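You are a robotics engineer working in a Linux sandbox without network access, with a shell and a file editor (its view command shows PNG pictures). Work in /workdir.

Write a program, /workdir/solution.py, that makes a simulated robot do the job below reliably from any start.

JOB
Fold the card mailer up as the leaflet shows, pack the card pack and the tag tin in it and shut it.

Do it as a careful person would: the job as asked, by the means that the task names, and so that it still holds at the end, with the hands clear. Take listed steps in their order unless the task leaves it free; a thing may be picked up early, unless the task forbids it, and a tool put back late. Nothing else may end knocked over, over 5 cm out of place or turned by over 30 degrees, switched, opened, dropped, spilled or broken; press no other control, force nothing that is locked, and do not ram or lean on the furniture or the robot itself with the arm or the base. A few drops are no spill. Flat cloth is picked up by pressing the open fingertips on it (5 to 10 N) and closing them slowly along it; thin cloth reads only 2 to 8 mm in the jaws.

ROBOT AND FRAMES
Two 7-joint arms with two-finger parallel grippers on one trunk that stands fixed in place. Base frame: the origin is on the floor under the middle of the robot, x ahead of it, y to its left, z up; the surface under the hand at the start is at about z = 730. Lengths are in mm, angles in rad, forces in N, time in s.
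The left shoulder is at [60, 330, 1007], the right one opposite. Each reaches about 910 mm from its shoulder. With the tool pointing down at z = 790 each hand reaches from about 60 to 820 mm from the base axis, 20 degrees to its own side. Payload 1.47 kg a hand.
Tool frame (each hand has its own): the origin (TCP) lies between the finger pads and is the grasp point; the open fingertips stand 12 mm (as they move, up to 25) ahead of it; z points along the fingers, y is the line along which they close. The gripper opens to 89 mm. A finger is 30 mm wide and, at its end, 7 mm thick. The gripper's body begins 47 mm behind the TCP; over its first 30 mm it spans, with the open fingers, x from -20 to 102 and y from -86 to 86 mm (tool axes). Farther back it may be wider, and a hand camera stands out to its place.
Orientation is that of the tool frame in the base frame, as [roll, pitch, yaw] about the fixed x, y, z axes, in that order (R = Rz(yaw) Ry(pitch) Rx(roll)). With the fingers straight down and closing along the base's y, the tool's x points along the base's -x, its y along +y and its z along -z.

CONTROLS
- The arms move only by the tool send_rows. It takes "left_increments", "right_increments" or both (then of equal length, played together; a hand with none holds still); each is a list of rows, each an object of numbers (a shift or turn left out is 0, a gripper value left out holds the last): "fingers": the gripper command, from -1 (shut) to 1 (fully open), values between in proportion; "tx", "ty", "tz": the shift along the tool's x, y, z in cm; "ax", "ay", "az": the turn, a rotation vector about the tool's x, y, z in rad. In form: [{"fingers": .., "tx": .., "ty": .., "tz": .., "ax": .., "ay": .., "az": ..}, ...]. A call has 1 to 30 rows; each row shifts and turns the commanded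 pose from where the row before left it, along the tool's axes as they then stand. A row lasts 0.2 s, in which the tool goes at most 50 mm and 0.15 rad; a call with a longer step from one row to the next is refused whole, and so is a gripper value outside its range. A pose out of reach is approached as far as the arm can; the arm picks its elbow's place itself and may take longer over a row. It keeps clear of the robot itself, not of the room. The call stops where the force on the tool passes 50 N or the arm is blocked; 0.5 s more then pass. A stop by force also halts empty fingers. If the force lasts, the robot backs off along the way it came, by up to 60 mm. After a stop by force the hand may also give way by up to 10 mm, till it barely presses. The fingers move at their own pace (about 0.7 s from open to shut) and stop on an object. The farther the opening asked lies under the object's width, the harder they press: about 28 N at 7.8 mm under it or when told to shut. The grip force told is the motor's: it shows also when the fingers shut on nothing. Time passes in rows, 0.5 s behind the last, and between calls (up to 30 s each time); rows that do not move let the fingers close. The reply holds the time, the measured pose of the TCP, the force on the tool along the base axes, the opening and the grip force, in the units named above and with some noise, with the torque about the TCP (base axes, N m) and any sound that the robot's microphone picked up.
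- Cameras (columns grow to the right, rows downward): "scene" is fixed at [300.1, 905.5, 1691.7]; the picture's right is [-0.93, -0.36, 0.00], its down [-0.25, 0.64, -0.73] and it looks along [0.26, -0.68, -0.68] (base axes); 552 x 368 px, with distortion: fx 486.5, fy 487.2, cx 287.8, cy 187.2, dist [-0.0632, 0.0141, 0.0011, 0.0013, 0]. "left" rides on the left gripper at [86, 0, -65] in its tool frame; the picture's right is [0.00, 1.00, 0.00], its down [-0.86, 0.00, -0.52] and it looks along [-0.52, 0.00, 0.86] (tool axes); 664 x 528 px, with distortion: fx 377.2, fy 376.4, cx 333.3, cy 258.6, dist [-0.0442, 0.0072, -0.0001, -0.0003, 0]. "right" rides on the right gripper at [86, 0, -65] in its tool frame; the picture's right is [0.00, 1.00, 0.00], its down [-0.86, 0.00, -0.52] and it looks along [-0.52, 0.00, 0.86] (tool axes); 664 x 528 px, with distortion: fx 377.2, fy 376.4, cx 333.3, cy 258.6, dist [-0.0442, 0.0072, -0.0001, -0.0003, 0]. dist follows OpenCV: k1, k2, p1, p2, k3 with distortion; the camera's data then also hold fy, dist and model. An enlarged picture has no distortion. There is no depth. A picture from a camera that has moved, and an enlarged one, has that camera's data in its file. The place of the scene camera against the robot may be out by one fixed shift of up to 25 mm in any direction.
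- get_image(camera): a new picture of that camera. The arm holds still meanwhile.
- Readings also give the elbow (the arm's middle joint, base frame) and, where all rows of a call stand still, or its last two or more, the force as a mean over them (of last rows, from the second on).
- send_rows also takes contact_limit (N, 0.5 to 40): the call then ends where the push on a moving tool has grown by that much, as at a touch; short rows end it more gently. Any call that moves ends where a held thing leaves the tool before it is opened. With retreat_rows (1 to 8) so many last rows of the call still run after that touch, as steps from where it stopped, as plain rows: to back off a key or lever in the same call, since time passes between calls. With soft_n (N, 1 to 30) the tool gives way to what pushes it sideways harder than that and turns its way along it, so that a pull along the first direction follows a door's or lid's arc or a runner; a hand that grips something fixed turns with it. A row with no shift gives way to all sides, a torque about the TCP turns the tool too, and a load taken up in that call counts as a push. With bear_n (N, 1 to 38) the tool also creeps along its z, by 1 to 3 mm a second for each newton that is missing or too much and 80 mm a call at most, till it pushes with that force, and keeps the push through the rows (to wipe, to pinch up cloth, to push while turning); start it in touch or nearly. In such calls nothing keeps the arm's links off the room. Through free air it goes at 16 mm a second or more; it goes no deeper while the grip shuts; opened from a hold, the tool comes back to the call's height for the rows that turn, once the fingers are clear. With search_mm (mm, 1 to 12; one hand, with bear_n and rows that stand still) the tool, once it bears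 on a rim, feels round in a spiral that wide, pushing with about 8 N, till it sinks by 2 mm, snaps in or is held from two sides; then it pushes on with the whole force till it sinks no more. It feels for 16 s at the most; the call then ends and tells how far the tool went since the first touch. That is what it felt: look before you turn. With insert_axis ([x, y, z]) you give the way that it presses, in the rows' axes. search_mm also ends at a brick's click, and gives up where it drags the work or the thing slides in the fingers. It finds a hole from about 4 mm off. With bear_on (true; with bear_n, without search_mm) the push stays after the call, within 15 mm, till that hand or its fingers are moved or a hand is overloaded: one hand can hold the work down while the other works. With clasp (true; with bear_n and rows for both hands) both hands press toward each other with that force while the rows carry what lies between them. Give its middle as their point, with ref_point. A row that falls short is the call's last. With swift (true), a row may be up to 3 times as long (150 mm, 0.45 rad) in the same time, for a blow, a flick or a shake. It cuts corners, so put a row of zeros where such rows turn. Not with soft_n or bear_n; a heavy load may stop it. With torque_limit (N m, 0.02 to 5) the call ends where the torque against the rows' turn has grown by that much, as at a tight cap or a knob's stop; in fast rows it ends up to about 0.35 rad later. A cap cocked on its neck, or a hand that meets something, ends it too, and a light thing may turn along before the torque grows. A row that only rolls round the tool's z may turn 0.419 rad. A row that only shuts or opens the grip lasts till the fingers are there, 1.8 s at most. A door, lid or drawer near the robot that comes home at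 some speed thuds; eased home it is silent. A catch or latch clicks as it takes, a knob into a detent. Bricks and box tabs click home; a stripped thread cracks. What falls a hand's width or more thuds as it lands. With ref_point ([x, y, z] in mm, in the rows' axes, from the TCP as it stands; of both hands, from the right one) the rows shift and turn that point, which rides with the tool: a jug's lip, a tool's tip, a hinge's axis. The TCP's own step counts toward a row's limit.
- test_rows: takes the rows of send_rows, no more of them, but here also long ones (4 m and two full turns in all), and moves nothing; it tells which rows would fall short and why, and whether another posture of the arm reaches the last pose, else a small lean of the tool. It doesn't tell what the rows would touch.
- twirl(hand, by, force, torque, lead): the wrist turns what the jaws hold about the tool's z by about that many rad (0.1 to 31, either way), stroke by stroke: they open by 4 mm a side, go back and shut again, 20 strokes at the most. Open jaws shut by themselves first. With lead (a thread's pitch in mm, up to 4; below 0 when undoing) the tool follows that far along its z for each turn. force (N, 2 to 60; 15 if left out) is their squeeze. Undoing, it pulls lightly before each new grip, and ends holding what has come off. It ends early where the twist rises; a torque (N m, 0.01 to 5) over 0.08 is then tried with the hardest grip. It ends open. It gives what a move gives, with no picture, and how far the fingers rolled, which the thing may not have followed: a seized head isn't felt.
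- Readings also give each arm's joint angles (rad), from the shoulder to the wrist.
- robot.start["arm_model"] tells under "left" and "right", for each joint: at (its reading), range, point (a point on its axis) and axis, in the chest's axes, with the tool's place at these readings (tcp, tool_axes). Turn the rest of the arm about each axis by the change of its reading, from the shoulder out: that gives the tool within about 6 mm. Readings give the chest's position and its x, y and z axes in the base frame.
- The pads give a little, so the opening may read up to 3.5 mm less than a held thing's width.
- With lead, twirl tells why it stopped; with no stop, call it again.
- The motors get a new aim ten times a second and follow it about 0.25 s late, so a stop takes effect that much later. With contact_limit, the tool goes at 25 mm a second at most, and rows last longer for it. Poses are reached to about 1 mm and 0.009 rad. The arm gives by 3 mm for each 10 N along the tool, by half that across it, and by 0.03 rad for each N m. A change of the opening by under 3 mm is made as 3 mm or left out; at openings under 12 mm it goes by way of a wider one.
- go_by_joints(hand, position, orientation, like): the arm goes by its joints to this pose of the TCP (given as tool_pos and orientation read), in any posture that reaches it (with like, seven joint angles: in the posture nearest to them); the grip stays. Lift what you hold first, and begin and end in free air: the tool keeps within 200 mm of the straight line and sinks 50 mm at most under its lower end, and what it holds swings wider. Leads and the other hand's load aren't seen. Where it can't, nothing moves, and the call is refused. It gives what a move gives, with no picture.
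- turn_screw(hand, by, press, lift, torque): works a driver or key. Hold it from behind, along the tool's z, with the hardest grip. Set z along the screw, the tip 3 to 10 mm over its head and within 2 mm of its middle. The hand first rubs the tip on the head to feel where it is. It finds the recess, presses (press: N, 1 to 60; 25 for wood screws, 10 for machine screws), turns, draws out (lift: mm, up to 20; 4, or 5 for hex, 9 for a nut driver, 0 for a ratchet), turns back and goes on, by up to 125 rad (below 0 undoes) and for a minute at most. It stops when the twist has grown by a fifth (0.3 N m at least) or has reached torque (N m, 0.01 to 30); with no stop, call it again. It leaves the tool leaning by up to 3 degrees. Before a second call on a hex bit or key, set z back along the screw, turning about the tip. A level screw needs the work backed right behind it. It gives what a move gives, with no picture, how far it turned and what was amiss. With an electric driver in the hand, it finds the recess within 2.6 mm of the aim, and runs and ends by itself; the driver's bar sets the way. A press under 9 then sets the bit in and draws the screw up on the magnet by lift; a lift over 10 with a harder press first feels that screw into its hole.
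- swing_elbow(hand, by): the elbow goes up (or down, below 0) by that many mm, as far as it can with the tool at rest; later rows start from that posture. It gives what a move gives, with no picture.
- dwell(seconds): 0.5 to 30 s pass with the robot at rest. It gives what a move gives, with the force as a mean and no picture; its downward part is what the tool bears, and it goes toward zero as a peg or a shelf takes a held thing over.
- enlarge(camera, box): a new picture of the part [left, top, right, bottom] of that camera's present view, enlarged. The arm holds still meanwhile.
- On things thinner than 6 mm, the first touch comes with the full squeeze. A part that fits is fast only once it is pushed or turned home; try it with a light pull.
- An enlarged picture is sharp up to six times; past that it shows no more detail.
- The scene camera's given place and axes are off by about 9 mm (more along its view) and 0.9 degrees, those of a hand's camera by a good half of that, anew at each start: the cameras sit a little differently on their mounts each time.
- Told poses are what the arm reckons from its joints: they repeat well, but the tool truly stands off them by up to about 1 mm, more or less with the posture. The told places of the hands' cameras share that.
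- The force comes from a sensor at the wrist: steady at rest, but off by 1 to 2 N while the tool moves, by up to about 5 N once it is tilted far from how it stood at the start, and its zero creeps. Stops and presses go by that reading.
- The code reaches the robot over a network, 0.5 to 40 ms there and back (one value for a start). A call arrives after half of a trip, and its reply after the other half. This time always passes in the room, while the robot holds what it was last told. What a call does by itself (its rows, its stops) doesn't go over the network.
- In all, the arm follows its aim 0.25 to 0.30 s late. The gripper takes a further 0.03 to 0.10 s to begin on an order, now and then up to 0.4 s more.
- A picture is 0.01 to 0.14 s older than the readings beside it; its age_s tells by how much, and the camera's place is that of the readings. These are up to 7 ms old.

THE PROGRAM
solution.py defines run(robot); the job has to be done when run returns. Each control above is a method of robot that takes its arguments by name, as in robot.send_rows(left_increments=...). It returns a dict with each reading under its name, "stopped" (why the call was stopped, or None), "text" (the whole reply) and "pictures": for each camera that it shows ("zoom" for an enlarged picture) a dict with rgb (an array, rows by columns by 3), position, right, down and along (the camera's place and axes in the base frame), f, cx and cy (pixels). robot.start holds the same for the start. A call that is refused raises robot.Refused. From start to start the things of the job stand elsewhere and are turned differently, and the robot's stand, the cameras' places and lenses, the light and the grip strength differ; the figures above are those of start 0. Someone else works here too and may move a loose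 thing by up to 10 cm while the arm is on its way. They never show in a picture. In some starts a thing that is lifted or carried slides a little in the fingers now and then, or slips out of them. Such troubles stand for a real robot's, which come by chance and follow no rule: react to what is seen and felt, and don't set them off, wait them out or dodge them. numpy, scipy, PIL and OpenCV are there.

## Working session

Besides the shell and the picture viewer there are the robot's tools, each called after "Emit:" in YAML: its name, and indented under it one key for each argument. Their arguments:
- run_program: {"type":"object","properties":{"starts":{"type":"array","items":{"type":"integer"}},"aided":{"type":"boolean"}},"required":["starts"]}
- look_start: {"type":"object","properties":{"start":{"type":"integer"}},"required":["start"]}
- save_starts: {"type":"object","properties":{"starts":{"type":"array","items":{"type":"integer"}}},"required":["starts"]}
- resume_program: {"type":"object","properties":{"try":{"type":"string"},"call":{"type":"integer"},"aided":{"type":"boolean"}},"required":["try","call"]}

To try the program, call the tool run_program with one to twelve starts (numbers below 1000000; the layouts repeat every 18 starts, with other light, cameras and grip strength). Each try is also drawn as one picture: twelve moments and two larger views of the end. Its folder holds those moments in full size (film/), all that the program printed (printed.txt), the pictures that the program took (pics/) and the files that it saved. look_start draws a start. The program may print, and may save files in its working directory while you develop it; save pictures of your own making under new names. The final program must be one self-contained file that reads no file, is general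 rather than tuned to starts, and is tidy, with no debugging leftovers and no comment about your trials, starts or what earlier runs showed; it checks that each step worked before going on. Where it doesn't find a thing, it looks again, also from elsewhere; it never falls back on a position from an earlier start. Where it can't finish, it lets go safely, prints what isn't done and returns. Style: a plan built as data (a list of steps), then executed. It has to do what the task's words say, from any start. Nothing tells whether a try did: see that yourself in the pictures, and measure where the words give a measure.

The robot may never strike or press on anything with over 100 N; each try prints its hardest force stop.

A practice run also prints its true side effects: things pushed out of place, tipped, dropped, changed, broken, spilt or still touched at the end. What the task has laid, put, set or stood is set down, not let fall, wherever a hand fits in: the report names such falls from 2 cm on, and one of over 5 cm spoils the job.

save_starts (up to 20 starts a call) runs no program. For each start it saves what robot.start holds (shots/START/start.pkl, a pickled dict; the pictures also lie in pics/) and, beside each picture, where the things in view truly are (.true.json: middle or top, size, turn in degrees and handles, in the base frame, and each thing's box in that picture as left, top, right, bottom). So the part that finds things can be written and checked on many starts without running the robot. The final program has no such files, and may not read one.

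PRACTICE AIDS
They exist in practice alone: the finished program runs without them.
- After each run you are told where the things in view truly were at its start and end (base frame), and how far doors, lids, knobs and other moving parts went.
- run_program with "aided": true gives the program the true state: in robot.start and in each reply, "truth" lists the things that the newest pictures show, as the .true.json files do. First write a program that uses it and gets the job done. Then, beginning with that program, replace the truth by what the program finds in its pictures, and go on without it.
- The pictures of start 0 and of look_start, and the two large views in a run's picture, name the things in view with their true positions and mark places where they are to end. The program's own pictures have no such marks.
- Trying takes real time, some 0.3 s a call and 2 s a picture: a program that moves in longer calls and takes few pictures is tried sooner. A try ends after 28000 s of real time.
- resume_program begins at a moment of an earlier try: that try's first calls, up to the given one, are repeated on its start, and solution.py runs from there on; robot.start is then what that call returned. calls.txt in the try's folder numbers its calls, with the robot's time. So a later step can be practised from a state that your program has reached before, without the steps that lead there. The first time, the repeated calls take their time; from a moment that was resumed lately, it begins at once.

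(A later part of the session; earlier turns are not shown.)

```bash
cd /workdir; cat dev/core.py
```

```text
"""Folds the card mailer as its leaflet shows, packs the card pack and the tag tin in it and shuts it.

The job is the list PLAN at the end. Each step is acted out and then checked with the hands' cameras, which fit a
model of the folded blank to their pictures; a step that is not seen to be done is tried again. Folded card springs
back about half the way, so each crease is bent well past the angle at which it is to stay.
Lengths are in mm, angles in degrees and forces in N.
"""
from collections import namedtuple
from types import SimpleNamespace

import cv2
import numpy as np
from scipy.optimize import least_squares
from scipy.spatial.transform import Rotation

HANDS = ("left", "right")
SIDE = {"right": 1, "left": -1}
OTHER = {"left": "right", "right": "left"}
TABLE_Z = 730.0
OPEN = 88.9                      # widest opening of the jaws
CARD = 2.8                       # thickness of the card
X, Y, Z = np.eye(3)
# Balls that together hold a hand and its camera, in the tool frame.
HAND_BALLS = np.array([(0, -25, 0), (0, 25, 0), (0, -40, -65), (0, 40, -65), (86, 0, -72), (0, 0, -140), (0, 0, -220)], float)
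BALL_RADII = np.array([30, 30, 45, 45, 30, 58, 55], float)


class Unfinished(Exception):
    """The job cannot go on; the text says why."""


class Stopped(Unfinished):
    """A move did not go as planned; its step can be tried again."""


class NoWay(Stopped):
    """The robot refused a move."""


def vec(*a):
    return np.array(a, float)


def unit(v):
    v = np.asarray(v, float)
    return v / np.linalg.norm(v)


def cos(deg):
    return np.cos(np.radians(deg))


def sin(deg):
    return np.sin(np.radians(deg))


def turn(axis, deg):
    return Rotation.from_rotvec(unit(axis) * np.radians(deg)).as_matrix()


def wrap(deg):
    return (deg + 180.0) % 360.0 - 180.0


def sweep(a, b, step):
    """Values from a to b, both included, at most step apart."""
    return np.linspace(a, b, int(np.ceil(abs(b - a) / step)) + 1)


def tool_axes(fingers, camera):
    """Orientation with the fingers along one direction and the camera toward another."""
    z = unit(fingers)
    x = unit(np.asarray(camera, float) - z * (z @ camera))
    return np.column_stack([x, np.cross(z, x), z])


def tip_ahead(opening):
    """How far the fingertips stand ahead of the TCP at this opening."""
    return np.sqrt(55.0 ** 2 - (opening / 2 - 9.0) ** 2) - 29.9


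class Frame:
    """A place on the table. For the mailer: x to its right, y toward its lid."""

    def __init__(self, x, y, yaw):
        self.origin, self.yaw, self.axes = vec(x, y, TABLE_Z), yaw, turn(Z, yaw)

    def world(self, p):
        return self.origin + np.asarray(p, float) @ self.axes.T

    def local(self, p):
        return (np.asarray(p, float) - self.origin) @ self.axes

    def pose(self, point, fingers, camera, opening=0.0, offset=(0, 0, 0)):
        """Hand pose that puts the fingertips' middle, moved by offset (tool axes), at point."""
        axes = self.axes @ tool_axes(fingers, camera)
        return self.world(point) - axes @ (vec(*offset) + Z * tip_ahead(opening)), axes, opening

    def pad_pose(self, point, fingers, camera, opening, side, depth=0.0):
        """Hand pose that puts the pad lying toward side at point, depth behind its tip."""
        sign = np.sign(tool_axes(fingers, camera)[:, 1] @ side)
        return self.pose(point, fingers, camera, opening, (0, sign * (opening / 2 + 0.5), -depth))

    def push_pose(self, point, fingers, camera, toward, centred=False):
        """Hand pose whose shut fingertips touch, at point, a face that lies toward a direction.

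        With centred it is their middle, not the touching corner, that stands over the point."""
        n = unit(toward) @ tool_axes(fingers, camera)
        corner = vec(12 * np.clip(n[0] * 8, -1, 1), 4.5 * np.clip(n[1] * 8, -1, 1), -3) + 3 * n
        return self.pose(point, fingers, camera, 0.0, n * (corner @ n) if centred else corner)


def shifted(pose, by):
    return (pose[0] + by,) + tuple(pose[1:])


def opened(pose, opening):
    return pose[0], pose[1], opening


def backed(pose, mm):
    """The same pose, drawn back along the fingers."""
    return shifted(pose, -mm * pose[1][:, 2])


class Kinematics:
    """One arm's joint model, to choose a posture that stays far from its limits."""

    def __init__(self, model, chest):
        self.at, self.range = np.array(model["at"]), np.array(model["range"])
        self.points = np.array(model["point"]) + chest
        self.axes = np.array([unit(a) for a in model["axis"]])
        self.tcp = np.array(model["tcp"]) + chest
        self.tool = Rotation.from_matrix(np.array(model["tool_axes"]).T).as_matrix()

    def forward(self, q):
        rot, shift, points, axes = np.eye(3), np.zeros(3), [], []
        turns = Rotation.from_rotvec(self.axes * (q - self.at)[:, None]).as_matrix()
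        for point, axis, joint in zip(self.points, self.axes, turns):
            points.append(rot @ point + shift)
            axes.append(rot @ axis)
            shift, rot = shift + rot @ (point - joint @ point), rot @ joint
        return rot @ self.tcp + shift, rot @ self.tool, np.array(points), np.array(axes)

    def solve(self, position, axes, q):
        for _ in range(60):
            p, rot, points, joint_axes = self.forward(q)
            miss = np.r_[(position - p) / 300, Rotation.from_matrix(axes @ rot.T).as_rotvec()]
            if np.linalg.norm(miss) < 5e-4:
                return (q + np.pi) % (2 * np.pi) - np.pi
            jac = np.vstack([np.cross(joint_axes, p - points).T / 300, joint_axes.T])
            step = jac.T @ np.linalg.solve(jac @ jac.T + 1e-3 * np.eye(6), miss)
            q = q + step * min(1.0, 0.3 / np.abs(step).max())
        return None

    def posture(self, position, axes):
        """Joint angles for a pose with the elbow up, or None."""
        def cost(q):
            room = np.minimum(q - self.range[:, 0], self.range[:, 1] - q).min()
            return q[2] ** 2 + 0.3 * q[4] ** 2 + 20 * max(0.0, 0.35 - room)
        seeds = [vec(a, 0, 0, 1.8, 0, 1.3, b) for a in (-0.3, 0.3, 0.9) for b in (-2, 0, 2)]
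        found = [q for q in (self.solve(position, axes, q) for q in seeds) if q is not None]
        return min(found, key=cost, default=None)


class Arms:
    """Moves the hands through poses (position, axes, opening) given in the base frame."""

    def __init__(self, robot):
        self.robot, self.reply = robot, robot.start
        chest = np.array(robot.start["chest position"])
        self.model = {h: Kinematics(robot.start["arm_model"][h], chest) for h in HANDS}
        self.aim = {h: self.measured(h) for h in HANDS}
        self.obstacles = np.empty((0, 3))
        self.carrier = None

    def call(self, control, **arguments):
        try:
            reply = getattr(self.robot, control)(**arguments)
        except self.robot.Refused as refusal:
            raise NoWay(f"{control} was refused ({refusal})") from refusal
        if "left_tool_pos" in reply:
            self.reply = reply
        return reply

    def measured(self, hand):
        axes = Rotation.from_euler("xyz", self.reply[hand + "_orientation"]).as_matrix()
        return np.array(self.reply[hand + "_tool_pos"], float), axes, self.opening(hand)

    def opening(self, hand):
        return self.reply[hand + "_opening"]

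    def force(self, hand):
        return np.array(self.reply[hand + "_ft_force"], float)

    def resync(self, hand):
        self.aim[hand] = self.measured(hand)[:2] + (self.aim[hand][2],)

    def _split(self, ways, step, angle):
        """Cuts the hands' ways into an equal number of short steps."""
        now, steps = {h: self.aim[h] for h in ways}, {h: [] for h in ways}
        for k in range(max(len(way) for way in ways.values())):
            to = {h: way[min(k, len(way) - 1)] for h, way in ways.items()}
            spin = {h: Rotation.from_matrix(now[h][1].T @ to[h][1]).as_rotvec() for h in ways}
            count = max(max(np.linalg.norm(to[h][0] - now[h][0]) / step, np.linalg.norm(spin[h]) / angle,
                            abs(to[h][2] - now[h][2]) / 22 * (np.linalg.norm(to[h][0] - now[h][0]) > 0), 1) for h in ways)
            count = int(np.ceil(count - 1e-6))
            for h in ways:
                for t in np.arange(1, count + 1) / count:
                    steps[h].append((now[h][0] + t * (to[h][0] - now[h][0]),
                                     now[h][1] @ Rotation.from_rotvec(t * spin[h]).as_matrix(),
                                     now[h][2] + t * (to[h][2] - now[h][2])))
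            now = to
        return steps

    def _rows(self, hand, steps):
        rows, last = [], self.aim[hand]
        for pose in steps:
            shift = last[1].T @ (pose[0] - last[0]) / 10
            spin = Rotation.from_matrix(last[1].T @ pose[1]).as_rotvec()
            values = [*shift, *spin, np.clip(2 * pose[2] / OPEN - 1, -1, 1)]
            rows.append(dict(zip(("tx", "ty", "tz", "ax", "ay", "az", "fingers"), map(float, values))))
            last = pose
        self.aim[hand] = last
        return rows

    def move(self, ways, step=45.0, angle=0.145, **options):
        """Plays {hand: [poses]} together. Returns why it ended early, or None.

        A flap that slides out of the jaws does not end the move; a carried thing that does so ends it."""
        steps = self._split(ways, step, angle)
        while any(steps.values()):
            rows = {h + "_increments": self._rows(h, steps[h][:30]) for h in ways}
            reply = self.call("send_rows", **rows, **options)
            why = reply["stopped"]
            short = [h for h in ways if h + " hand out of reach" in reply["text"]]
            for hand in (ways if why else short):
                self.resync(hand)
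            if why and "held thing left" in why and not self.carrier:
                done = int(why.split("row ")[1].split()[0])
                steps = self._split({h: steps[h][done - 1:] for h in ways}, 45.0, 0.145)
            elif why or short:
                return why or "out of reach"
            else:
                steps = {h: steps[h][30:] for h in ways}
        return None

    def go(self, hand, *poses, **options):
        why = self.move({hand: poses}, **options)
        if why and "contact_limit" not in options:
            raise Stopped(f"the {hand} hand was stopped ({why})")
        return why

    def both(self, ways, **options):
        why = self.move(ways, **options)
        if why:
            raise Stopped(f"the hands were stopped ({why})")

    def grip(self, hand, opening):
        self.go(hand, opened(self.aim[hand], opening))

    def gap(self, hand, pose):
        """The hand's gap, in this pose, to the obstacles and to the other hand."""
        position, axes, _ = self.measured(OTHER[hand])
        centres = np.vstack([self.obstacles, position + HAND_BALLS @ axes.T])
        radii = np.r_[np.zeros(len(self.obstacles)), BALL_RADII]
        apart = np.linalg.norm((pose[0] + HAND_BALLS @ pose[1].T)[:, None] - centres, axis=2)
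        return (apart - radii - BALL_RADII[:, None]).min()

    def _gaps(self, hand, postures):
        """The gaps all along the joints' way through these postures; a dip under both ends counts against them."""
        gaps = []
        for first, last in zip(postures, postures[1:]):
            way = [self.model[hand].forward(q)[:2] for q in np.linspace(first, last, 20)]
            floor = min(way[0][0][2], way[-1][0][2]) - 45
            gaps += [self.gap(hand, pose) + min(0.0, pose[0][2] - floor) for pose in way]
        return np.array(gaps)

    def jump(self, hand, pose):
        """Goes to a pose in free air and arrives in a good posture. If the arm finds no way, it tries from higher up."""
        if abs(pose[2] - self.aim[hand][2]) > 1:
            self.grip(hand, pose[2])
        try:
            self._by_joints(hand, pose)
        except NoWay:
            x, y, z = self.aim[hand][0]
            self._hang(hand, vec(np.clip(x, 320, 520), -SIDE[hand] * max(abs(y), 230), max(z + 60, TABLE_Z + 300)))
            self._by_joints(hand, pose)

    def _hang(self, hand, position):
        """Goes straight to a position while the fingers turn downward."""
        _, axes, opening = self.aim[hand]
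        self.move({hand: [(position, Rotation.align_vectors([-Z], [axes[:, 2]])[0].as_matrix() @ axes, opening)]})

    def _by_joints(self, hand, pose):
        """Goes by the joints, over a way point if that keeps the hand clearer of the mailer and the other hand."""
        model, now = self.model[hand], np.array(self.reply[hand + "_joint angles"])
        goal = (pose, model.posture(*pose[:2]))
        if goal[1] is None:
            raise Stopped(f"the {hand} hand cannot reach {np.round(pose[0])}")
        asides = [vec(back, -SIDE[hand] * out, up) for back, out, up in ((0, 90, 0), (-60, 70, 70), (-60, 150, 110), (-130, 70, 140))]
        widest, route = -np.inf, None
        for via in [None] + [shifted(end, aside) for aside in asides for end in (pose, self.aim[hand])]:
            legs = [(via, model.posture(*via[:2])), goal] if via else [goal]
            if legs[0][1] is None:
                continue
            gaps = self._gaps(hand, [now] + [joints for _, joints in legs])
            if gaps.min() > widest:
                widest, route = gaps.min(), legs
            if widest > min(40, gaps[0] - 3, gaps[-1] - 3):
                break
        for (position, axes, _), joints in route:
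            reply = self.call("go_by_joints", hand=hand, position=position.tolist(), like=joints.tolist(),
                              orientation=Rotation.from_matrix(axes).as_euler("xyz").tolist())
            self.resync(hand)
            if reply["stopped"]:
                raise Stopped(f"the {hand} hand was stopped ({reply['stopped']})")

    def retire(self, hand, pose):
        """Goes to a high pose from lower down: straight there while the fingers turn downward, then by the joints."""
        if self.aim[hand][0][2] < pose[0][2] - 30:
            self._hang(hand, pose[0] - SIDE[hand] * 50 * Y)
        if np.linalg.norm(self.aim[hand][0] - pose[0]) > 25 or not np.allclose(self.aim[hand][1], pose[1], atol=0.1):
            self.jump(hand, pose)

    def press(self, hand, pose, newtons):
        """Sets the fingertips down at pose and presses straight down with about this force."""
        self.go(hand, shifted(pose, 12 * Z))
        wanted = self.force(hand) + newtons * Z
        self.go(hand, shifted(pose, -0.15 * newtons * Z), step=6)
        for _ in range(6):
            excess = self.force(hand) - wanted
            if np.linalg.norm(excess) < 0.1 * newtons:
                return
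            self.go(hand, shifted(self.aim[hand], np.clip(excess / (5, 5, 3.3), -4, 4)), step=4)

    def bear_down(self, hand, pose, newtons):
        """The same, and the push stays whatever stops the other hand."""
        self.press(hand, pose, newtons)
        self.move({hand: [self.aim[hand]] * 3}, bear_n=-newtons * pose[1][2, 2], bear_on=True)

    def lift_off(self, hands, shift):
        """Ends a push: the hands rise clear, take their true poses as their aims and go on by shift."""
        for step in (22 * Z, shift):
            for hand in hands:
                self.resync(hand)
            self.both({h: [shifted(self.aim[h], step)] for h in hands})
```

```bash
cd /workdir; cat dev/eyes.py; cat dev/real.py dev/lk.py dev/vt.py
```

```text
def mailer_panels():
    """The blank: name -> (parent, point on its crease, way out from it, cut edge as a chain of corners)."""
    panels = {"base": (None, (0, 0), (0, 1), [(-103.2, -61.5), (103.2, -61.5), (103.2, 61.5), (-103.2, 61.5)]),
              "front": ("base", (0, -61.5), (0, -1), [(-100, -61.5), (-100, -124.5), (100, -124.5), (100, -61.5)]),
              "back": ("base", (0, 61.5), (0, 1), [(100, 61.5), (100, 124.6), (-100, 124.6), (-100, 61.5)]),
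              "lid": ("back", (0, 124.6), (0, 1), [(92.5, 124.6), (92.5, 244.5), (-92.5, 244.5), (-92.5, 124.6)]),
              "tuck": ("lid", (0, 244.5), (0, 1), [(87.5, 244.5), (87.5, 283), (83, 295), (70, 301),
                                                   (-70, 301), (-83, 295), (-87.5, 283), (-87.5, 244.5)])}
    ear = [(100, 64.5), (157, 66), (157, 106.5), (132.5, 120.8), (100, 123)]
    wing = [(92.5, 126), (106, 130), (122, 143.5), (135.5, 160), (146, 178), (146, 219), (92.5, 237)]
    for side, s in SIDE.items():
        def mirrored(corners, t=1):
            return [(s * x, t * y) for x, y in corners][::s * t]
        for name, parent, crease, corners in (
                ("front ear", "front", 100, mirrored(ear, -1)), ("back ear", "back", 100, mirrored(ear)),
                ("wing", "lid", 92.5, mirrored(wing)),
                ("outer", "base", 103.2, mirrored([(103.2, -63), (166.2, -63), (166.2, 63), (103.2, 63)])),
                ("top", side + " outer", 166.2, mirrored([(166.2, -60), (172.6, -60), (172.6, 60), (166.2, 60)])),
                ("inner", side + " top", 172.6, mirrored([(172.6, -59), (234.7, -56), (234.7, 56), (172.6, 59)]))):
            panels[f"{side} {name}"] = (parent, (s * crease, 0), (s, 0), corners)
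    return panels


PANELS = mailer_panels()
NAMES = list(PANELS)
SWING = {"front": (0, 104, 2), "back": (0, 104, 1.3), "lid": (-10, 96, 1.5), "tuck": (-10, 110, 3), "ear": (-54, 114, 4),
         "wing": (-32, 116, 4)}


def stands(name):
    """The folds that a crease may stand at, in order. A side wall may be straight, curled or rolled home."""
    side, kind = name.split()[0], name.split()[-1]
    if kind != "outer":
        return [{name: deg} for deg in sweep(*SWING[kind])]
    sprung = [(deg, 4, 4) for deg in range(0, 64, 4)] + [(deg, 38, inner) for inner in (10, 45) for deg in range(20, 72, 4)]
    shapes = [dict(zip((name, side + " top", side + " inner"), shape)) for shape in sprung + [(90, 82, 98)] * 2]
    for home in shapes[-2:]:
        home.update(dict.fromkeys(("front", "back", side + " front ear", side + " back ear"), 90))
    return shapes


def edge_points(spacing=7.0):
    """Points round every panel: its number, place, outward direction and the panel that it stays with."""
    outlines = {n: np.float32(PANELS[n][3]) for n in NAMES}
    found = []
    for k, (name, corners) in enumerate(outlines.items()):
        for a, b in zip(corners, np.roll(corners, -1, axis=0)):
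            length = np.linalg.norm(b - a)
            out = vec(b[1] - a[1], a[0] - b[0]) / length
            count = int(length / spacing)
            for t in (np.arange(count) + 0.5) / max(count, 1):
                p = a + t * (b - a)
                joined = [n for n, o in outlines.items() if cv2.pointPolygonTest(o, tuple(map(float, p + 0.6 * out)), False) > 0]
                notch, tab = p[1] < -120 and abs(p[0]) < 14, abs(p[0]) > 234 and 20 < abs(p[1]) < 45
                if joined in ([], [PANELS[name][0]]) and not (notch or tab):
                    found.append((k, (*p, 0), (*out, 0), NAMES.index(joined[0]) if joined else k))
    return [np.array(column) for column in zip(*found)]


EDGE_PANEL, EDGE_POINT, EDGE_OUT, EDGE_OWNER = edge_points()


def fold(box, folds):
    """Rotation and shift of every panel in the base frame, for fold angles by panel name."""
    placed = {None: (box.axes, box.origin + Z * CARD / 2)}
    for name, (parent, crease, out, _) in PANELS.items():
        (rot, shift), crease = placed[parent], vec(*crease, 0)
        c, s = cos(folds.get(name, 0.0)), sin(folds.get(name, 0.0))
        out = vec(*out, 0)
        bend = np.eye(3) + np.outer(out * (c - 1) + Z * s, out) + np.outer(Z * (c - 1) - out * s, Z)
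        placed[name] = (rot @ bend, shift + rot @ (crease - bend @ crease))
    return np.array([placed[n][0] for n in NAMES]), np.array([placed[n][1] for n in NAMES])


def card_along(eye, points, rots, shifts, own=-1):
    """Where the rays from eye through points first meet card, as a share of the way to each point."""
    first = np.full(len(points), np.inf)
    for k, (name, rot, shift) in enumerate(zip(NAMES, rots, shifts)):
        start, rays = (eye - shift) @ rot, (points - eye) @ rot
        share = -start[2] / np.where(np.abs(rays[:, 2]) < 1e-9, 1e-9, rays[:, 2])
        hit = start[:2] + share[:, None] * rays[:, :2]
        corners = np.array(PANELS[name][3], float)
        sides, to = np.roll(corners, -1, axis=0) - corners, hit[:, None] - corners
        inside = (sides[:, 0] * to[..., 1] - sides[:, 1] * to[..., 0] > 0).all(axis=1)
        first = np.where(inside & (share > 0) & (own != k), np.minimum(first, share), first)
    return first


class View:
    """A picture from a hand's camera. A mount error is a shift (mm) and a turn (degrees) in the camera's axes.

    shade is its brightness; tone is its blue against its red, which is low on card and is not changed by shadows."""

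    def __init__(self, hand, picture, mount=np.zeros(6)):
        self.hand, self.picture, self.rgb = hand, picture, picture["rgb"].astype(np.float32)
        self.told = np.column_stack([picture["right"], picture["down"], picture["along"]])
        self.remount(mount)
        grey = self.rgb[..., 1:].mean(axis=2)
        dark = (grey < 0.3 * np.percentile(grey, 85)).astype(np.uint8)
        hidden = cv2.dilate(cv2.morphologyEx(dark, cv2.MORPH_OPEN, np.ones((9, 9))), np.ones((9, 9)))
        self.shade = np.where(hidden, np.nan, np.log(cv2.GaussianBlur(grey, (0, 0), 0.7) + 8))
        self.smooth = cv2.GaussianBlur(self.shade, (0, 0), 0.9)
        colours = np.log(cv2.GaussianBlur(self.rgb, (0, 0), 0.9) + 8)
        self.tone = np.where(hidden, np.nan, 1.8 * (colours[..., 2] - colours[..., 0]))

    def remount(self, mount):
        self.eye = self.picture["position"] + self.told @ mount[:3]
        self.axes = self.told @ Rotation.from_rotvec(np.radians(mount[3:])).as_matrix()

    def project(self, points):
        seen, c = (points - self.eye) @ self.axes, self.picture
        x, y = np.moveaxis(np.clip(seen[..., :2] / np.maximum(seen[..., 2:], 1.0), -1.5, 1.5), -1, 0)
        k1, k2, p1, p2, k3 = c.get("dist", (0,) * 5)
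        r = x * x + y * y
        grow = 1 + r * (k1 + r * (k2 + r * k3))
        return np.stack([c["cx"] + c["f"] * (x * grow + 2 * p1 * x * y + p2 * (r + 2 * x * x)),
                         c["cy"] + c.get("fy", c["f"]) * (y * grow + p1 * (r + 2 * y * y) + 2 * p2 * x * y)], axis=-1)

    def sample(self, pixels, image=None):
        """Values of the picture at these pixels; NaN outside it and on the fingers."""
        image = self.tone if image is None else image
        flat = pixels.reshape(len(pixels), -1, 2).astype(np.float32)
        values = cv2.remap(image, flat, None, cv2.INTER_LINEAR, borderValue=(np.nan,) * 3)
        return values.reshape(pixels.shape[:-1] + image.shape[2:])

    def plan(self, xs, ys, z, image=None):
        """The picture as seen on a level plane: rows along xs, columns along ys."""
        return self.sample(self.project(np.stack(np.broadcast_arrays(xs[:, None], ys, z), axis=-1)), image)


class Outline:
    """The edges of the mailer that a view should show, and where it does show them."""

    def __init__(self, view, box, folds, table_edge):
        rots, shifts = fold(box, folds)
        rot = rots[EDGE_PANEL]
        point = np.einsum("nij,nj->ni", rot, EDGE_POINT) + shifts[EDGE_PANEL]
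        out, face, ray = np.einsum("nij,nj->ni", rot, EDGE_OUT), rot[:, :, 2], point - view.eye
        away = np.cross(np.cross(face, out), ray)
        away *= (np.sign((away * out).sum(axis=1)) / np.linalg.norm(away, axis=1))[:, None]
        rim = np.sign((away * face).sum(axis=1))[:, None] * CARD / 2
        point = point + rim * face
        beyond = point + 3 * away
        ground = view.eye + (beyond - view.eye) * ((TABLE_Z - view.eye[2]) / (beyond[:, 2] - view.eye[2]))[:, None]
        rays = np.vstack([point + mm * away for mm in (3, 0.3, 0, -3)])
        met = card_along(view.eye, rays, rots, shifts, np.tile(EDGE_PANEL, 4)).reshape(4, -1)
        behind, before = met[:2].min(axis=0), met[2:].min(axis=0)
        keep = np.isinf(behind) & (ground[:, 0] > table_edge + 4) & (before > 0.97)
        inner = np.isfinite(behind) & (behind > 1.03) & (before > 0.97) & (EDGE_OWNER == EDGE_PANEL)
        self.view, self.panel, self.point, self.away = view, EDGE_OWNER[keep], point[keep], away[keep]
        self.local = np.einsum("nji,nj->ni", rots[self.panel], self.point - shifts[self.panel])
        self.inner = (point - rim * face)[inner] + np.arange(-4, 4.1, 1.0)[:, None, None] * away[inner]

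    def support(self):
        """How well the picture bears out these edges: card against the table, and cut edges against card."""
        view, score = self.view, 0.0
        if len(self.point):
            outside, inside = view.sample(view.project(np.stack([self.point + 3 * self.away, self.point - 3 * self.away])))
            score += np.nansum(np.clip(outside - inside, -0.05, 0.16) - 0.08)
        if self.inner.size:
            across = view.sample(view.project(self.inner), view.smooth)
            score += np.nansum(np.clip(np.abs(across[1:] - across[:-1]).sum(axis=0), 0, 0.5) - 0.25) * 0.32
        return score

    def contrast(self, boxes, box, gap):
        """How much lighter the picture is outside the outline than inside, with the mailer at each of boxes."""
        pair = box.local(np.stack([self.point + gap * self.away, self.point - gap * self.away]))[:, ::2]
        turns, origins = np.array([b.axes for b in boxes]), np.array([b.origin for b in boxes])
        shade = self.view.sample(self.view.project(pair[None] @ turns.transpose(0, 2, 1)[:, None] + origins[:, None, None]))
        return np.nansum(np.clip(shade[:, 0] - shade[:, 1], -0.15, 0.15), axis=1)

    def match(self, reach):
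        """Looks across each edge point, up to reach mm either way, for the step from card to table."""
        view = self.view
        middle = view.project(self.point)
        across = view.project(self.point + self.away) - middle
        scale = np.linalg.norm(across, axis=1)
        across /= scale[:, None]
        limit = np.clip(reach * scale, 2, 30)
        steps = np.arange(-32, 32.1, 0.5)
        line = middle[:, None] + steps[:, None] * across[:, None]
        profile = np.mean([view.sample(line + k * across[:, None, ::-1] * (1, -1)) for k in (-2, -1, 0, 1, 2)], axis=0)
        rise = np.nan_to_num(profile[:, 4:] - profile[:, :-4])
        steps = steps[2:-2]
        best = np.argmax(np.minimum(rise, 0.08 + 0.5 * rise) * np.clip(1 - 0.4 * (steps / limit[:, None]) ** 2, 0, 1)
                         * (np.abs(steps) <= limit[:, None]), axis=1)
        near = np.clip(best[:, None] + np.arange(-3, 4), 0, len(steps) - 1)
        weight = np.maximum(np.take_along_axis(rise, near, axis=1), 1e-3) ** 3
        self.shown = np.isfinite(profile[:, 58:71]).all(axis=1)
        self.found = self.shown & (weight.max(axis=1) > 0.05 ** 3)
        self.target = middle + across * ((weight * steps[near]).sum(axis=1) / weight.sum(axis=1))[:, None]
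        self.across, self.scale = across, scale

    def misses(self, rots, shifts):
        """By how many mm the model's edges lie off those in the picture."""
        points = np.einsum("nij,nj->ni", rots[self.panel], self.local) + shifts[self.panel]
        return ((self.view.project(points) - self.target) * self.across).sum(axis=1) / self.scale


def best_place(views, box, folds, table_edge, reach, spin, step):
    """Tries places and turns round box; returns the one whose outline stands out best."""
    outlines = [o for o in (Outline(v, box, folds, table_edge) for v in views) if len(o.point)]
    shifts = sweep(-reach, reach, step)
    best = (-np.inf, box)
    for yaw in box.yaw + sweep(-spin, spin, step / 2.5):
        axes = turn(Z, yaw)
        boxes = [SimpleNamespace(origin=box.origin + (dx, dy, 0), axes=axes) for dx in shifts for dy in shifts]
        score = sum((o.contrast(boxes, box, 0.8 * step) for o in outlines), np.zeros(len(boxes)))
        if score.max() > best[0]:
            best = (score.max(), Frame(*boxes[score.argmax()].origin[:2], wrap(yaw)))
    return best[1]


def best_fold(views, box, folds, table_edge, name, stay=0.0):
    """The folds with this crease at the stand that the views bear out best; stay is what a big change must gain."""
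    trials = [{**folds, **stand} for stand in stands(name)]
    score = [sum(Outline(v, box, trial, table_edge).support() for v in views)
             - stay * min(abs(trial[name] - folds[name]) / 30, 1) for trial in trials]
    return trials[np.argmax(np.convolve(np.pad(score, 1, "edge"), (1, 2, 1), "valid"))]


def fit_mailer(views, box, folds, loose, table_edge, mounts=None, reaches=(8, 5, 3, 2)):
    """Fits the mailer's place and its loose folds to the views; given mounts, those of the cameras too.

    Returns the place, the folds, and for each point of the outline its panel and whether it is seen there."""
    hands = HANDS if mounts else ()
    first = guess = np.concatenate([[*box.origin[:2], box.yaw], [folds[n] for n in loose], np.zeros(6 * len(hands))])
    spread = np.concatenate([[30, 30, 30], [5] * len(loose), [5, 5, 5, 0.6, 0.6, 0.6] * len(hands)])

    def state(values):
        for hand, mount in zip(hands, values[3 + len(loose):].reshape(-1, 6)):
            mounts[hand] = mount
        for view in views if mounts else ():
            view.remount(mounts[view.hand])
        return Frame(*values[:3]), {**folds, **dict(zip(loose, values[3:]))}

    def misses(values):
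        panels = fold(*state(values))
        off = np.concatenate([[]] + [o.misses(*panels)[o.found] for o in outlines]) / (reach / 3)
        return np.concatenate([np.sign(off) * np.sqrt(np.log1p(off ** 2)) * reach / 3, (values - first) / spread])

    for reach in reaches:
        outlines = [o for o in (Outline(v, *state(guess), table_edge) for v in views) if len(o.point)]
        for outline in outlines:
            outline.match(reach)
        guess = least_squares(misses, guess, xtol=1e-4, ftol=1e-4).x
    box, folds = state(guess)
    seen = [(NAMES[k], hit) for o in outlines
            for k, hit in zip(o.panel[o.shown], (o.found & (np.abs(o.misses(*fold(box, folds))) < 1.5))[o.shown])]
    return box, folds, seen


def share(seen, panels=NAMES, least=60):
    """The share of these panels' outline that was seen where it should be."""
    hits = [hit for name, hit in seen if name in panels]
    return sum(hits) / max(len(hits), least)


def find_table_edge(views):
    """Where the table's front edge lies along x: the step from the dark floor up to the light top."""
    xs, ys = np.arange(170.0, 520, 0.5), np.arange(-300.0, 400, 5)
    shade = np.hstack([v.plan(xs, ys, TABLE_Z, v.shade) for v in views])
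    rise = np.nan_to_num(np.clip(shade[6:] - shade[:-6], 0, 0.8)).sum(axis=1)
    top = rise.argmax()
    near = slice(max(top - 8, 0), top + 9)
    return np.average(xs[3:-3][near], weights=rise[near] ** 2)


def carried_by(name):
    """A panel and all the panels that hang on it."""
    return [name] + [n for child in NAMES if PANELS[child][0] == name for n in carried_by(child)]


def locate(views, box, folds, loose, changed, table_edge):
    """Finds the mailer near box, else farther off. The changed folds may stand anyhow, the loose ones may have moved."""
    for reach, spin, step in ((16, 5, 4), (130, 35, 10)):
        place, angles = best_place(views, box, folds, table_edge, reach, spin, step), folds
        place = best_place(views, place, folds, table_edge, step, step / 2.5, 3)
        for name in changed:
            angles = best_fold(views, place, angles, table_edge, name)
        place, angles, seen = fit_mailer(views, place, angles, loose, table_edge)
        for name in NAMES:
            if name in changed or name in loose and (name == "front" or share(seen, carried_by(name), 8) < 0.75):
                angles = best_fold(views, place, angles, table_edge, name, 0.0 if name in changed else 0.6)
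        place, angles, seen = fit_mailer(views, place, angles, loose, table_edge)
        if share(seen) > 0.65:
            break
    return place, angles, seen


def rectangle(length, width):
    corners = vec((1, 1), (-1, 1), (-1, -1), (1, -1), (1, 1)) * (length / 2, width / 2)
    return np.vstack([np.linspace(a, b, int(np.linalg.norm(b - a) / 5), endpoint=False) for a, b in zip(corners, corners[1:])])


def circle(diameter):
    angles = np.arange(0, 360, 10)
    return np.column_stack([cos(angles), sin(angles)]) * diameter / 2


# A thing to pack: the colour channel of its leaf and how far that lies off its middle, the directions it may be
# gripped from, how far ahead of the fingers its middle is held, its spot in the tray and the hand's turn there.
Thing = namedtuple("Thing", "name width outline colour leaf_at headings ahead spot swing")
PACK = Thing("card pack", 54, lambda grow: rectangle(96 + 2 * grow, 54 + 2 * grow), 0, 25, (0, 180), 10, (-27, 3), 180)
TIN = Thing("tag tin", 52, lambda grow: circle(52 + 2 * grow), 1, 4, range(0, 360, 15), 0, (41, -4), 140)
THING_HEIGHT = 18.0


def find_thing(views, thing, top, expected=None):
    """Finds the pack or the tin, its top at this height: a leaf inside a plain border inside a rim. A Frame or None.

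    Where it is expected, its rim alone will do, since glare may hide the leaf."""
    window = zip(expected.origin, (200, 200)) if expected else ((570, 340), (0, 640))
    xs, ys = (np.arange(-half, half, 1.0) + middle for middle, half in window)
    hints = [np.int32(expected.world((thing.leaf_at + a, b, 0))[:2] - (xs[0], ys[0]))
             for a in (-9, 0, 9) for b in (-9, 0, 9)] if expected else []
    angles = np.arange(0, 360, 2)
    turns = np.array([turn(Z, a)[:2, :2] for a in angles])
    nudges = vec(*[(a, b) for a in range(-4, 5, 2) for b in range(-4, 5, 2)])
    border, rim, margin = ((thing.outline(grow) - (thing.leaf_at, 0)) @ turns.transpose(0, 2, 1) for grow in (-6, -1, 12))
    best = (0.42, None)
    for view in views:
        colours = np.log(view.rgb + 8) - np.log(np.median(view.rgb[np.isfinite(view.shade)], axis=0) + 8)
        tint = colours[..., thing.colour] - np.delete(colours, thing.colour, axis=2).max(axis=2)
        tint = np.nan_to_num(view.plan(xs, ys, top, np.float32(np.maximum(tint, 0) + 0 * view.shade)))
        leaf = cv2.GaussianBlur(tint, (0, 0), 6) - cv2.GaussianBlur(tint, (0, 0), 16)
        edges = np.nan_to_num(np.hypot(*np.gradient(view.plan(xs, ys, top, view.shade))))
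        edges = cv2.GaussianBlur(np.minimum(edges / 0.04, 1), (0, 0), 1.2)
        for peak in [*np.argwhere((leaf > 0.06) & (leaf == cv2.dilate(leaf, np.ones((41, 41))))), *hints]:
            def along(image, points):
                at = np.float32(peak + nudges[:, None, None] + points)[..., ::-1].reshape(-1, points.shape[1], 2)
                return cv2.remap(image, at, None, cv2.INTER_LINEAR).mean(axis=1)
            score = along(edges, rim) - 0.5 * along(edges, margin) - 0.6 * along(tint, border) / max(leaf[tuple(peak)], 0.06)
            k, a = divmod(score.argmax(), len(angles))
            if score.max() > best[0]:
                best = (score.max(), Frame(*(peak + nudges[k] - thing.leaf_at * turns[a][:, 0] + (xs[0], ys[0])), angles[a]))
    return best[1]


import sys as _sys, pickle as _pickle
_T, _n, _last, _job, _looks = {}, [0], {}, [], []
_log = open('log.txt', 'w', buffering=1)
_TN = {'front': 'front wall', 'back': 'back wall', 'tuck': 'tuck flap', 'lid': 'lid'}
for _s in HANDS:
    _TN.update({f'{_s} outer': f'{_s} outer wall', f'{_s} inner': f'{_s} inner wall', f'{_s} top': f'{_s} wall top', f'{_s} wing': f'{_s} lid wing',
                f'{_s} front ear': f'{_s} front ear', f'{_s} back ear': f'{_s} back ear'})
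def _ab(n): return ''.join(w[0] for w in n.split())
def _upd(r): _T.update({t['name'].replace('card mailer ', ''): t for t in r.get('truth', [])})
def _true(n): return _T.get(_TN[n], {}).get('now', np.nan)
def _off(J):
    if 'card mailer' not in _T or J.box is None: return ''
    m = _T['card mailer']; d = J.box.local(m['centre'])
    return f"d={d[0]:.0f},{d[1]:.0f},{wrap(m['yaw'] - J.box.yaw):.0f}" + (f" t{m['tilt']}" if m['tilt'] else '')
_call0 = Arms.call
def _call(self, c, **a):
    f = _sys._getframe(1); J = _job[0]
    while f.f_back and not (isinstance(f.f_locals.get('self'), Job) and f.f_code.co_name not in ('carry', 'picture', 'rise')): f = f.f_back
    try: r = _call0(self, c, **a)
    except Stopped as x: print(_n[0], f.f_code.co_name, f.f_lineno, x, file=_log); raise
    _n[0] += 1; _upd(r); q = self.reply
    ch = {_ab(_TN[n]): _true(n) for n in _TN if abs(_true(n) - _last.get(_ab(_TN[n]), 0)) > 1.5}; _last.update(ch)
    ax = J.box.axes if J.box else np.eye(3)
    fo = ' '.join(h[0] + ','.join(f'{v:.0f}' for v in ax.T @ self.force(h)) for h in HANDS if np.linalg.norm(self.force(h)) > 2.5)
    lim = ' '.join(f'{h[0]}J{i + 1}!' for h in HANDS for i, (v, g) in enumerate(zip(q[h + '_joint angles'], self.model[h].range)) if min(v - g[0], g[1] - v) < 0.15)
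    gr = ' '.join(f"{h[0]}w{q[h + '_opening']:.1f}" for h in HANDS if q[h + '_gripper_force'] > 8 and q[h + '_opening'] > 1)
    th = ''
    for n in ('card pack', 'tag tin'):
        if n in _T:
            p = np.array(_T[n]['centre'], float)
            if np.linalg.norm(p - _last.get(n, p * 0)) > 1.5: th += f" {n[-3:]}={np.round(p).astype(int).tolist()}t{_T[n].get('tilt')}".replace(', ', ','); _last[n] = p
    snd = ''.join(' ' + w for w in ('click', 'thud') if w in r['text'])
    who = a.get('hand', a.get('camera', ''))[:1] or ''.join(h[0] for h in HANDS if h + '_increments' in a)
    print(_n[0], f'{f.f_code.co_name}:{f.f_lineno}', c[0] + who, _off(J), *[f'{k}={v:.0f}' for k, v in ch.items()], fo, lim, gr + th + snd, (r['stopped'] or '')[:70], 'SHORT' * ('out of reach' in r['text']), file=_log)
    return r
Arms.call = _call
_init0 = Job.__init__
def _init(self, robot): _init0(self, robot); _job.append(self); _upd(robot.start)
Job.__init__ = _init
_locate0 = locate
def locate(views, box, folds, loose, changed, edge):
    b, f, seen = _locate0(views, box, folds, loose, changed, edge); J = _job[0]
    _looks.append(dict(n=_n[0], cams=[{k: v for k, v in w.picture.items() if k != 'rgb'} for w in views], box=(*box.origin[:2], box.yaw), folds=dict(folds), loose=loose, changed=changed, edge=edge,
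                       mounts=dict(J.mounts), T=dict(_T), got=((*b.origin[:2], b.yaw), dict(f)), places={t.name: (*p.origin[:2], p.yaw) for t, p in J.places.items()}))
    _pickle.dump(_looks, open('looks.pkl', 'wb'))
    k = J.box; J.box = b; off = _off(J); J.box = k
    names = list(changed) + [n for n in loose if n not in changed and abs(f[n] - _true(n)) > 5]
    line = f"{_n[0]} {b.origin[0]:.0f},{b.origin[1]:.0f},{b.yaw:.0f} {off.replace('d=0,0,0', '').replace('-0', '0').replace('d=0,0,0', '')} s{share(seen):.2f} " + ' '.join(f'{_ab(_TN[n])}={f[n]:.0f}' + (f'/{_true(n):.0f}' if _T else '') for n in names)
    print('LOOK', line, file=_log)
    return b, f, seen
def resume(robot, run, n):
    J = Job(robot); L = [l for l in RESUME if l['n'] == n][0]; _n[0] = n
    J.mounts = {h: np.array(m) for h, m in L['mounts'].items()}; J.edge = L['edge']; J.box = Frame(*L['got'][0]); J.folds = dict(L['got'][1])
    J.places = {t: Frame(*L['places'][t.name]) for t in (PACK, TIN) if t.name in L['places']}; J.mind_mailer()
    J.arms.aim = {h: opened(J.arms.aim[h], 0.0) for h in HANDS}
    return J
def chunk(names, n=2):
    """log the moves made from these methods in pieces of n poses"""
    go0 = Arms.go
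    def go(self, hand, *poses, **o):
        if _sys._getframe(1).f_code.co_name in names and len(poses) > 5:
            for i in range(0, len(poses), n): go0(self, hand, *poses[i:i + n], **o)
        else: return go0(self, hand, *poses, **o)
    Arms.go = go
from vt import *
import glob,json
_TN = {'front': 'front wall', 'back': 'back wall', 'tuck': 'tuck flap', 'lid': 'lid'}
for _s in HANDS:
    _TN.update({f'{_s} outer': f'{_s} outer wall', f'{_s} inner': f'{_s} inner wall', f'{_s} top': f'{_s} wall top', f'{_s} wing': f'{_s} lid wing',
                f'{_s} front ear': f'{_s} front ear', f'{_s} back ear': f'{_s} back ear'})
def looks(run):
    """every look of a run with its views"""
    d=glob.glob(f'/workdir/runs/{run}*')[0]; Ls=pickle.load(open(d+'/looks.pkl','rb'))
    js=[(f,json.load(open(f))) for f in sorted(glob.glob(d+'/pics/*_left.json')+glob.glob(d+'/pics/*_right.json'))]
    used=set()
    for L in Ls:
        L['files']=[]
        for h,c in zip(HANDS,L['cams']):
            cand=[(np.linalg.norm(np.array(j.get('position',j.get('pos')))-c['position']),f) for f,j in js if f.endswith(h+'.json') and f not in used and not f.endswith('000_'+h+'.json')]
            f=[f for e,f in cand if e<0.3][0]; used.add(f); L['files'].append(f[:-5]+'.png')
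        L['true']={n:L['T'].get(t,{}).get('now',np.nan) for n,t in _TN.items()}
    return Ls
def views(L):
    return [View(h,{**c,'rgb':cv2.imread(f)[:,:,::-1]},L['mounts'][h]) for h,c,f in zip(HANDS,L['cams'],L['files'])]
import pickle,time,sys
for f in ('core.py','eyes.py'): exec(compile(open('/workdir/dev/'+f).read(),f,'exec'))
np.set_printoptions(precision=2,suppress=True,linewidth=170)
def loadv(path,hand):
    c,r,T=pickle.load(open(path+'.pkl','rb')); c['rgb']=cv2.imread(path+'.png')[:,:,::-1]; v=View(hand,c); v.T=T; v.r=r; return v
def fine(T):
    P={'card mailer':(0,0),'front wall':(0,-93),'back wall':(0,93),'lid':(0,184.5),'tuck flap':(0,272.7)}
    for n,s in SIDE.items(): P.update({n+' outer wall':(s*134.7,0),n+' wall top':(s*169.5,0),n+' inner wall':(s*204.2,0),n+' front ear':(s*128.5,-93.5),n+' back ear':(s*128.5,93.5)})
    ks=[k for k in P if k in T]; m=T['card mailer']
    return least_squares(lambda v:np.ravel([Frame(*v).world((*P[k],0))[:2]-T[k]['centre'][:2] for k in ks]),[*m['centre'][:2],m['yaw']]).x
def draw(v,box,folds,edge=0,reach=3):
    im=v.picture['rgb'][:,:,::-1].copy(); o=Outline(v,box,folds,edge); o.match(reach); ok=o.found&(abs(o.misses(*fold(box,folds)))<1.5)
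    for p,k in zip(v.project(o.point),ok): cv2.circle(im,tuple(int(a*4) for a in p),5,(0,200,0) if k else (0,0,255),-1,cv2.LINE_AA,2)
    return im
```

```bash
cd /workdir; ls runs | tail -20; ls runs/043_start115 runs/043_start115/pics | tail -60; cat runs/043_start115/printed.txt; cat runs/043_start121/printed.txt; df -h /workdir | tail -1
```

```text
041_start1
041_start10
041_start2
041_start4
041_start5
041_start6
041_start8
042_start5
043_start108
043_start111
043_start113
043_start115
043_start117
043_start119
043_start120
043_start121
043_start122
043_start123
043_start124
043_start125
213_left.json
213_left.png
214_right.json
214_right.png
237_left.json
237_left.png
238_right.json
238_right.png
264_left.json
264_left.png
265_right.json
265_right.png
290_left.json
290_left.png
291_right.json
291_right.png
338_left.json
338_left.png
339_right.json
339_right.png
382_left.json
382_left.png
383_right.json
383_right.png
386_left.json
386_left.png
400_left.json
400_left.png
401_right.json
401_right.png
404_right.json
404_right.png
418_left.json
418_left.png
419_right.json
419_right.png
441_left.json
441_left.png
442_right.json
442_right.png
462_left.json
462_left.png
463_right.json
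463_right.png
483_left.json
483_left.png
484_right.json
484_right.png
503_left.json
503_left.png
504_right.json
504_right.png
522_left.json
522_left.png
523_right.json
523_right.png
542_left.json
542_left.png
543_right.json
543_right.png
Giving up: it failed 4 times. Not done: fold the left wing; shut the lid
lift the front wall: the right hand was stopped (out of reach)
lift the front wall: the right hand was stopped (out of reach)
lift the front wall: the right hand was stopped (out of reach)
lift the front wall: the right hand was stopped (out of reach)
Giving up: it failed 4 times. Not done: lift the front wall; stand the back wall up; stand the front wall up; fold the right back ear in; fold the right front ear in; fold the left back ear in; fold the left front ear in; raise the right side and roll it over the ears; raise the left side and roll it over the ears; pack the card pack; pack the tag tin; fold the tuck flap; fold the right wing; fold the left wing; shut the lid
/dev/vda        252G  2.5G   79G   4% /
```

```bash
cd /workdir/runs/043_start115/pics; python3 -c "
import cv2,numpy as np
a=[cv2.imread(f) for f in ('462_left.png','463_right.png','483_left.png','484_right.png')]
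cv2.imwrite('/tmp/a.png',np.vstack([np.hstack(a[:2]),np.hstack(a[2:])]))"; cat 483_left.json; grep -n "" ../calls.txt | sed -n 478,486p | cut -c1-250
```

```text
{"position": [225.2, 210.0, 1110.0], "right": [0.0029, 1.0, -0.0043], "down": [0.8568, -0.0003, 0.5158], "along": [0.5158, -0.0052, -0.8568], "f": 377.2, "cx": 333.3, "cy": 258.6, "fy": 376.4, "dist": [-0.0442, 0.0072, -0.0001, -0.0003, 0], "model": "radial", "age_s": 0.022}478:478 860.7 s send_rows
479:479 864.1 s send_rows
480:480 865.0 s send_rows
481:481 866.1 s send_rows
482:482 868.5 s send_rows
483:483 869.7 s send_rows
484:484 871.5 s go_by_joints
485:485 873.3 s send_rows
486:486 874.5 s send_rows
```

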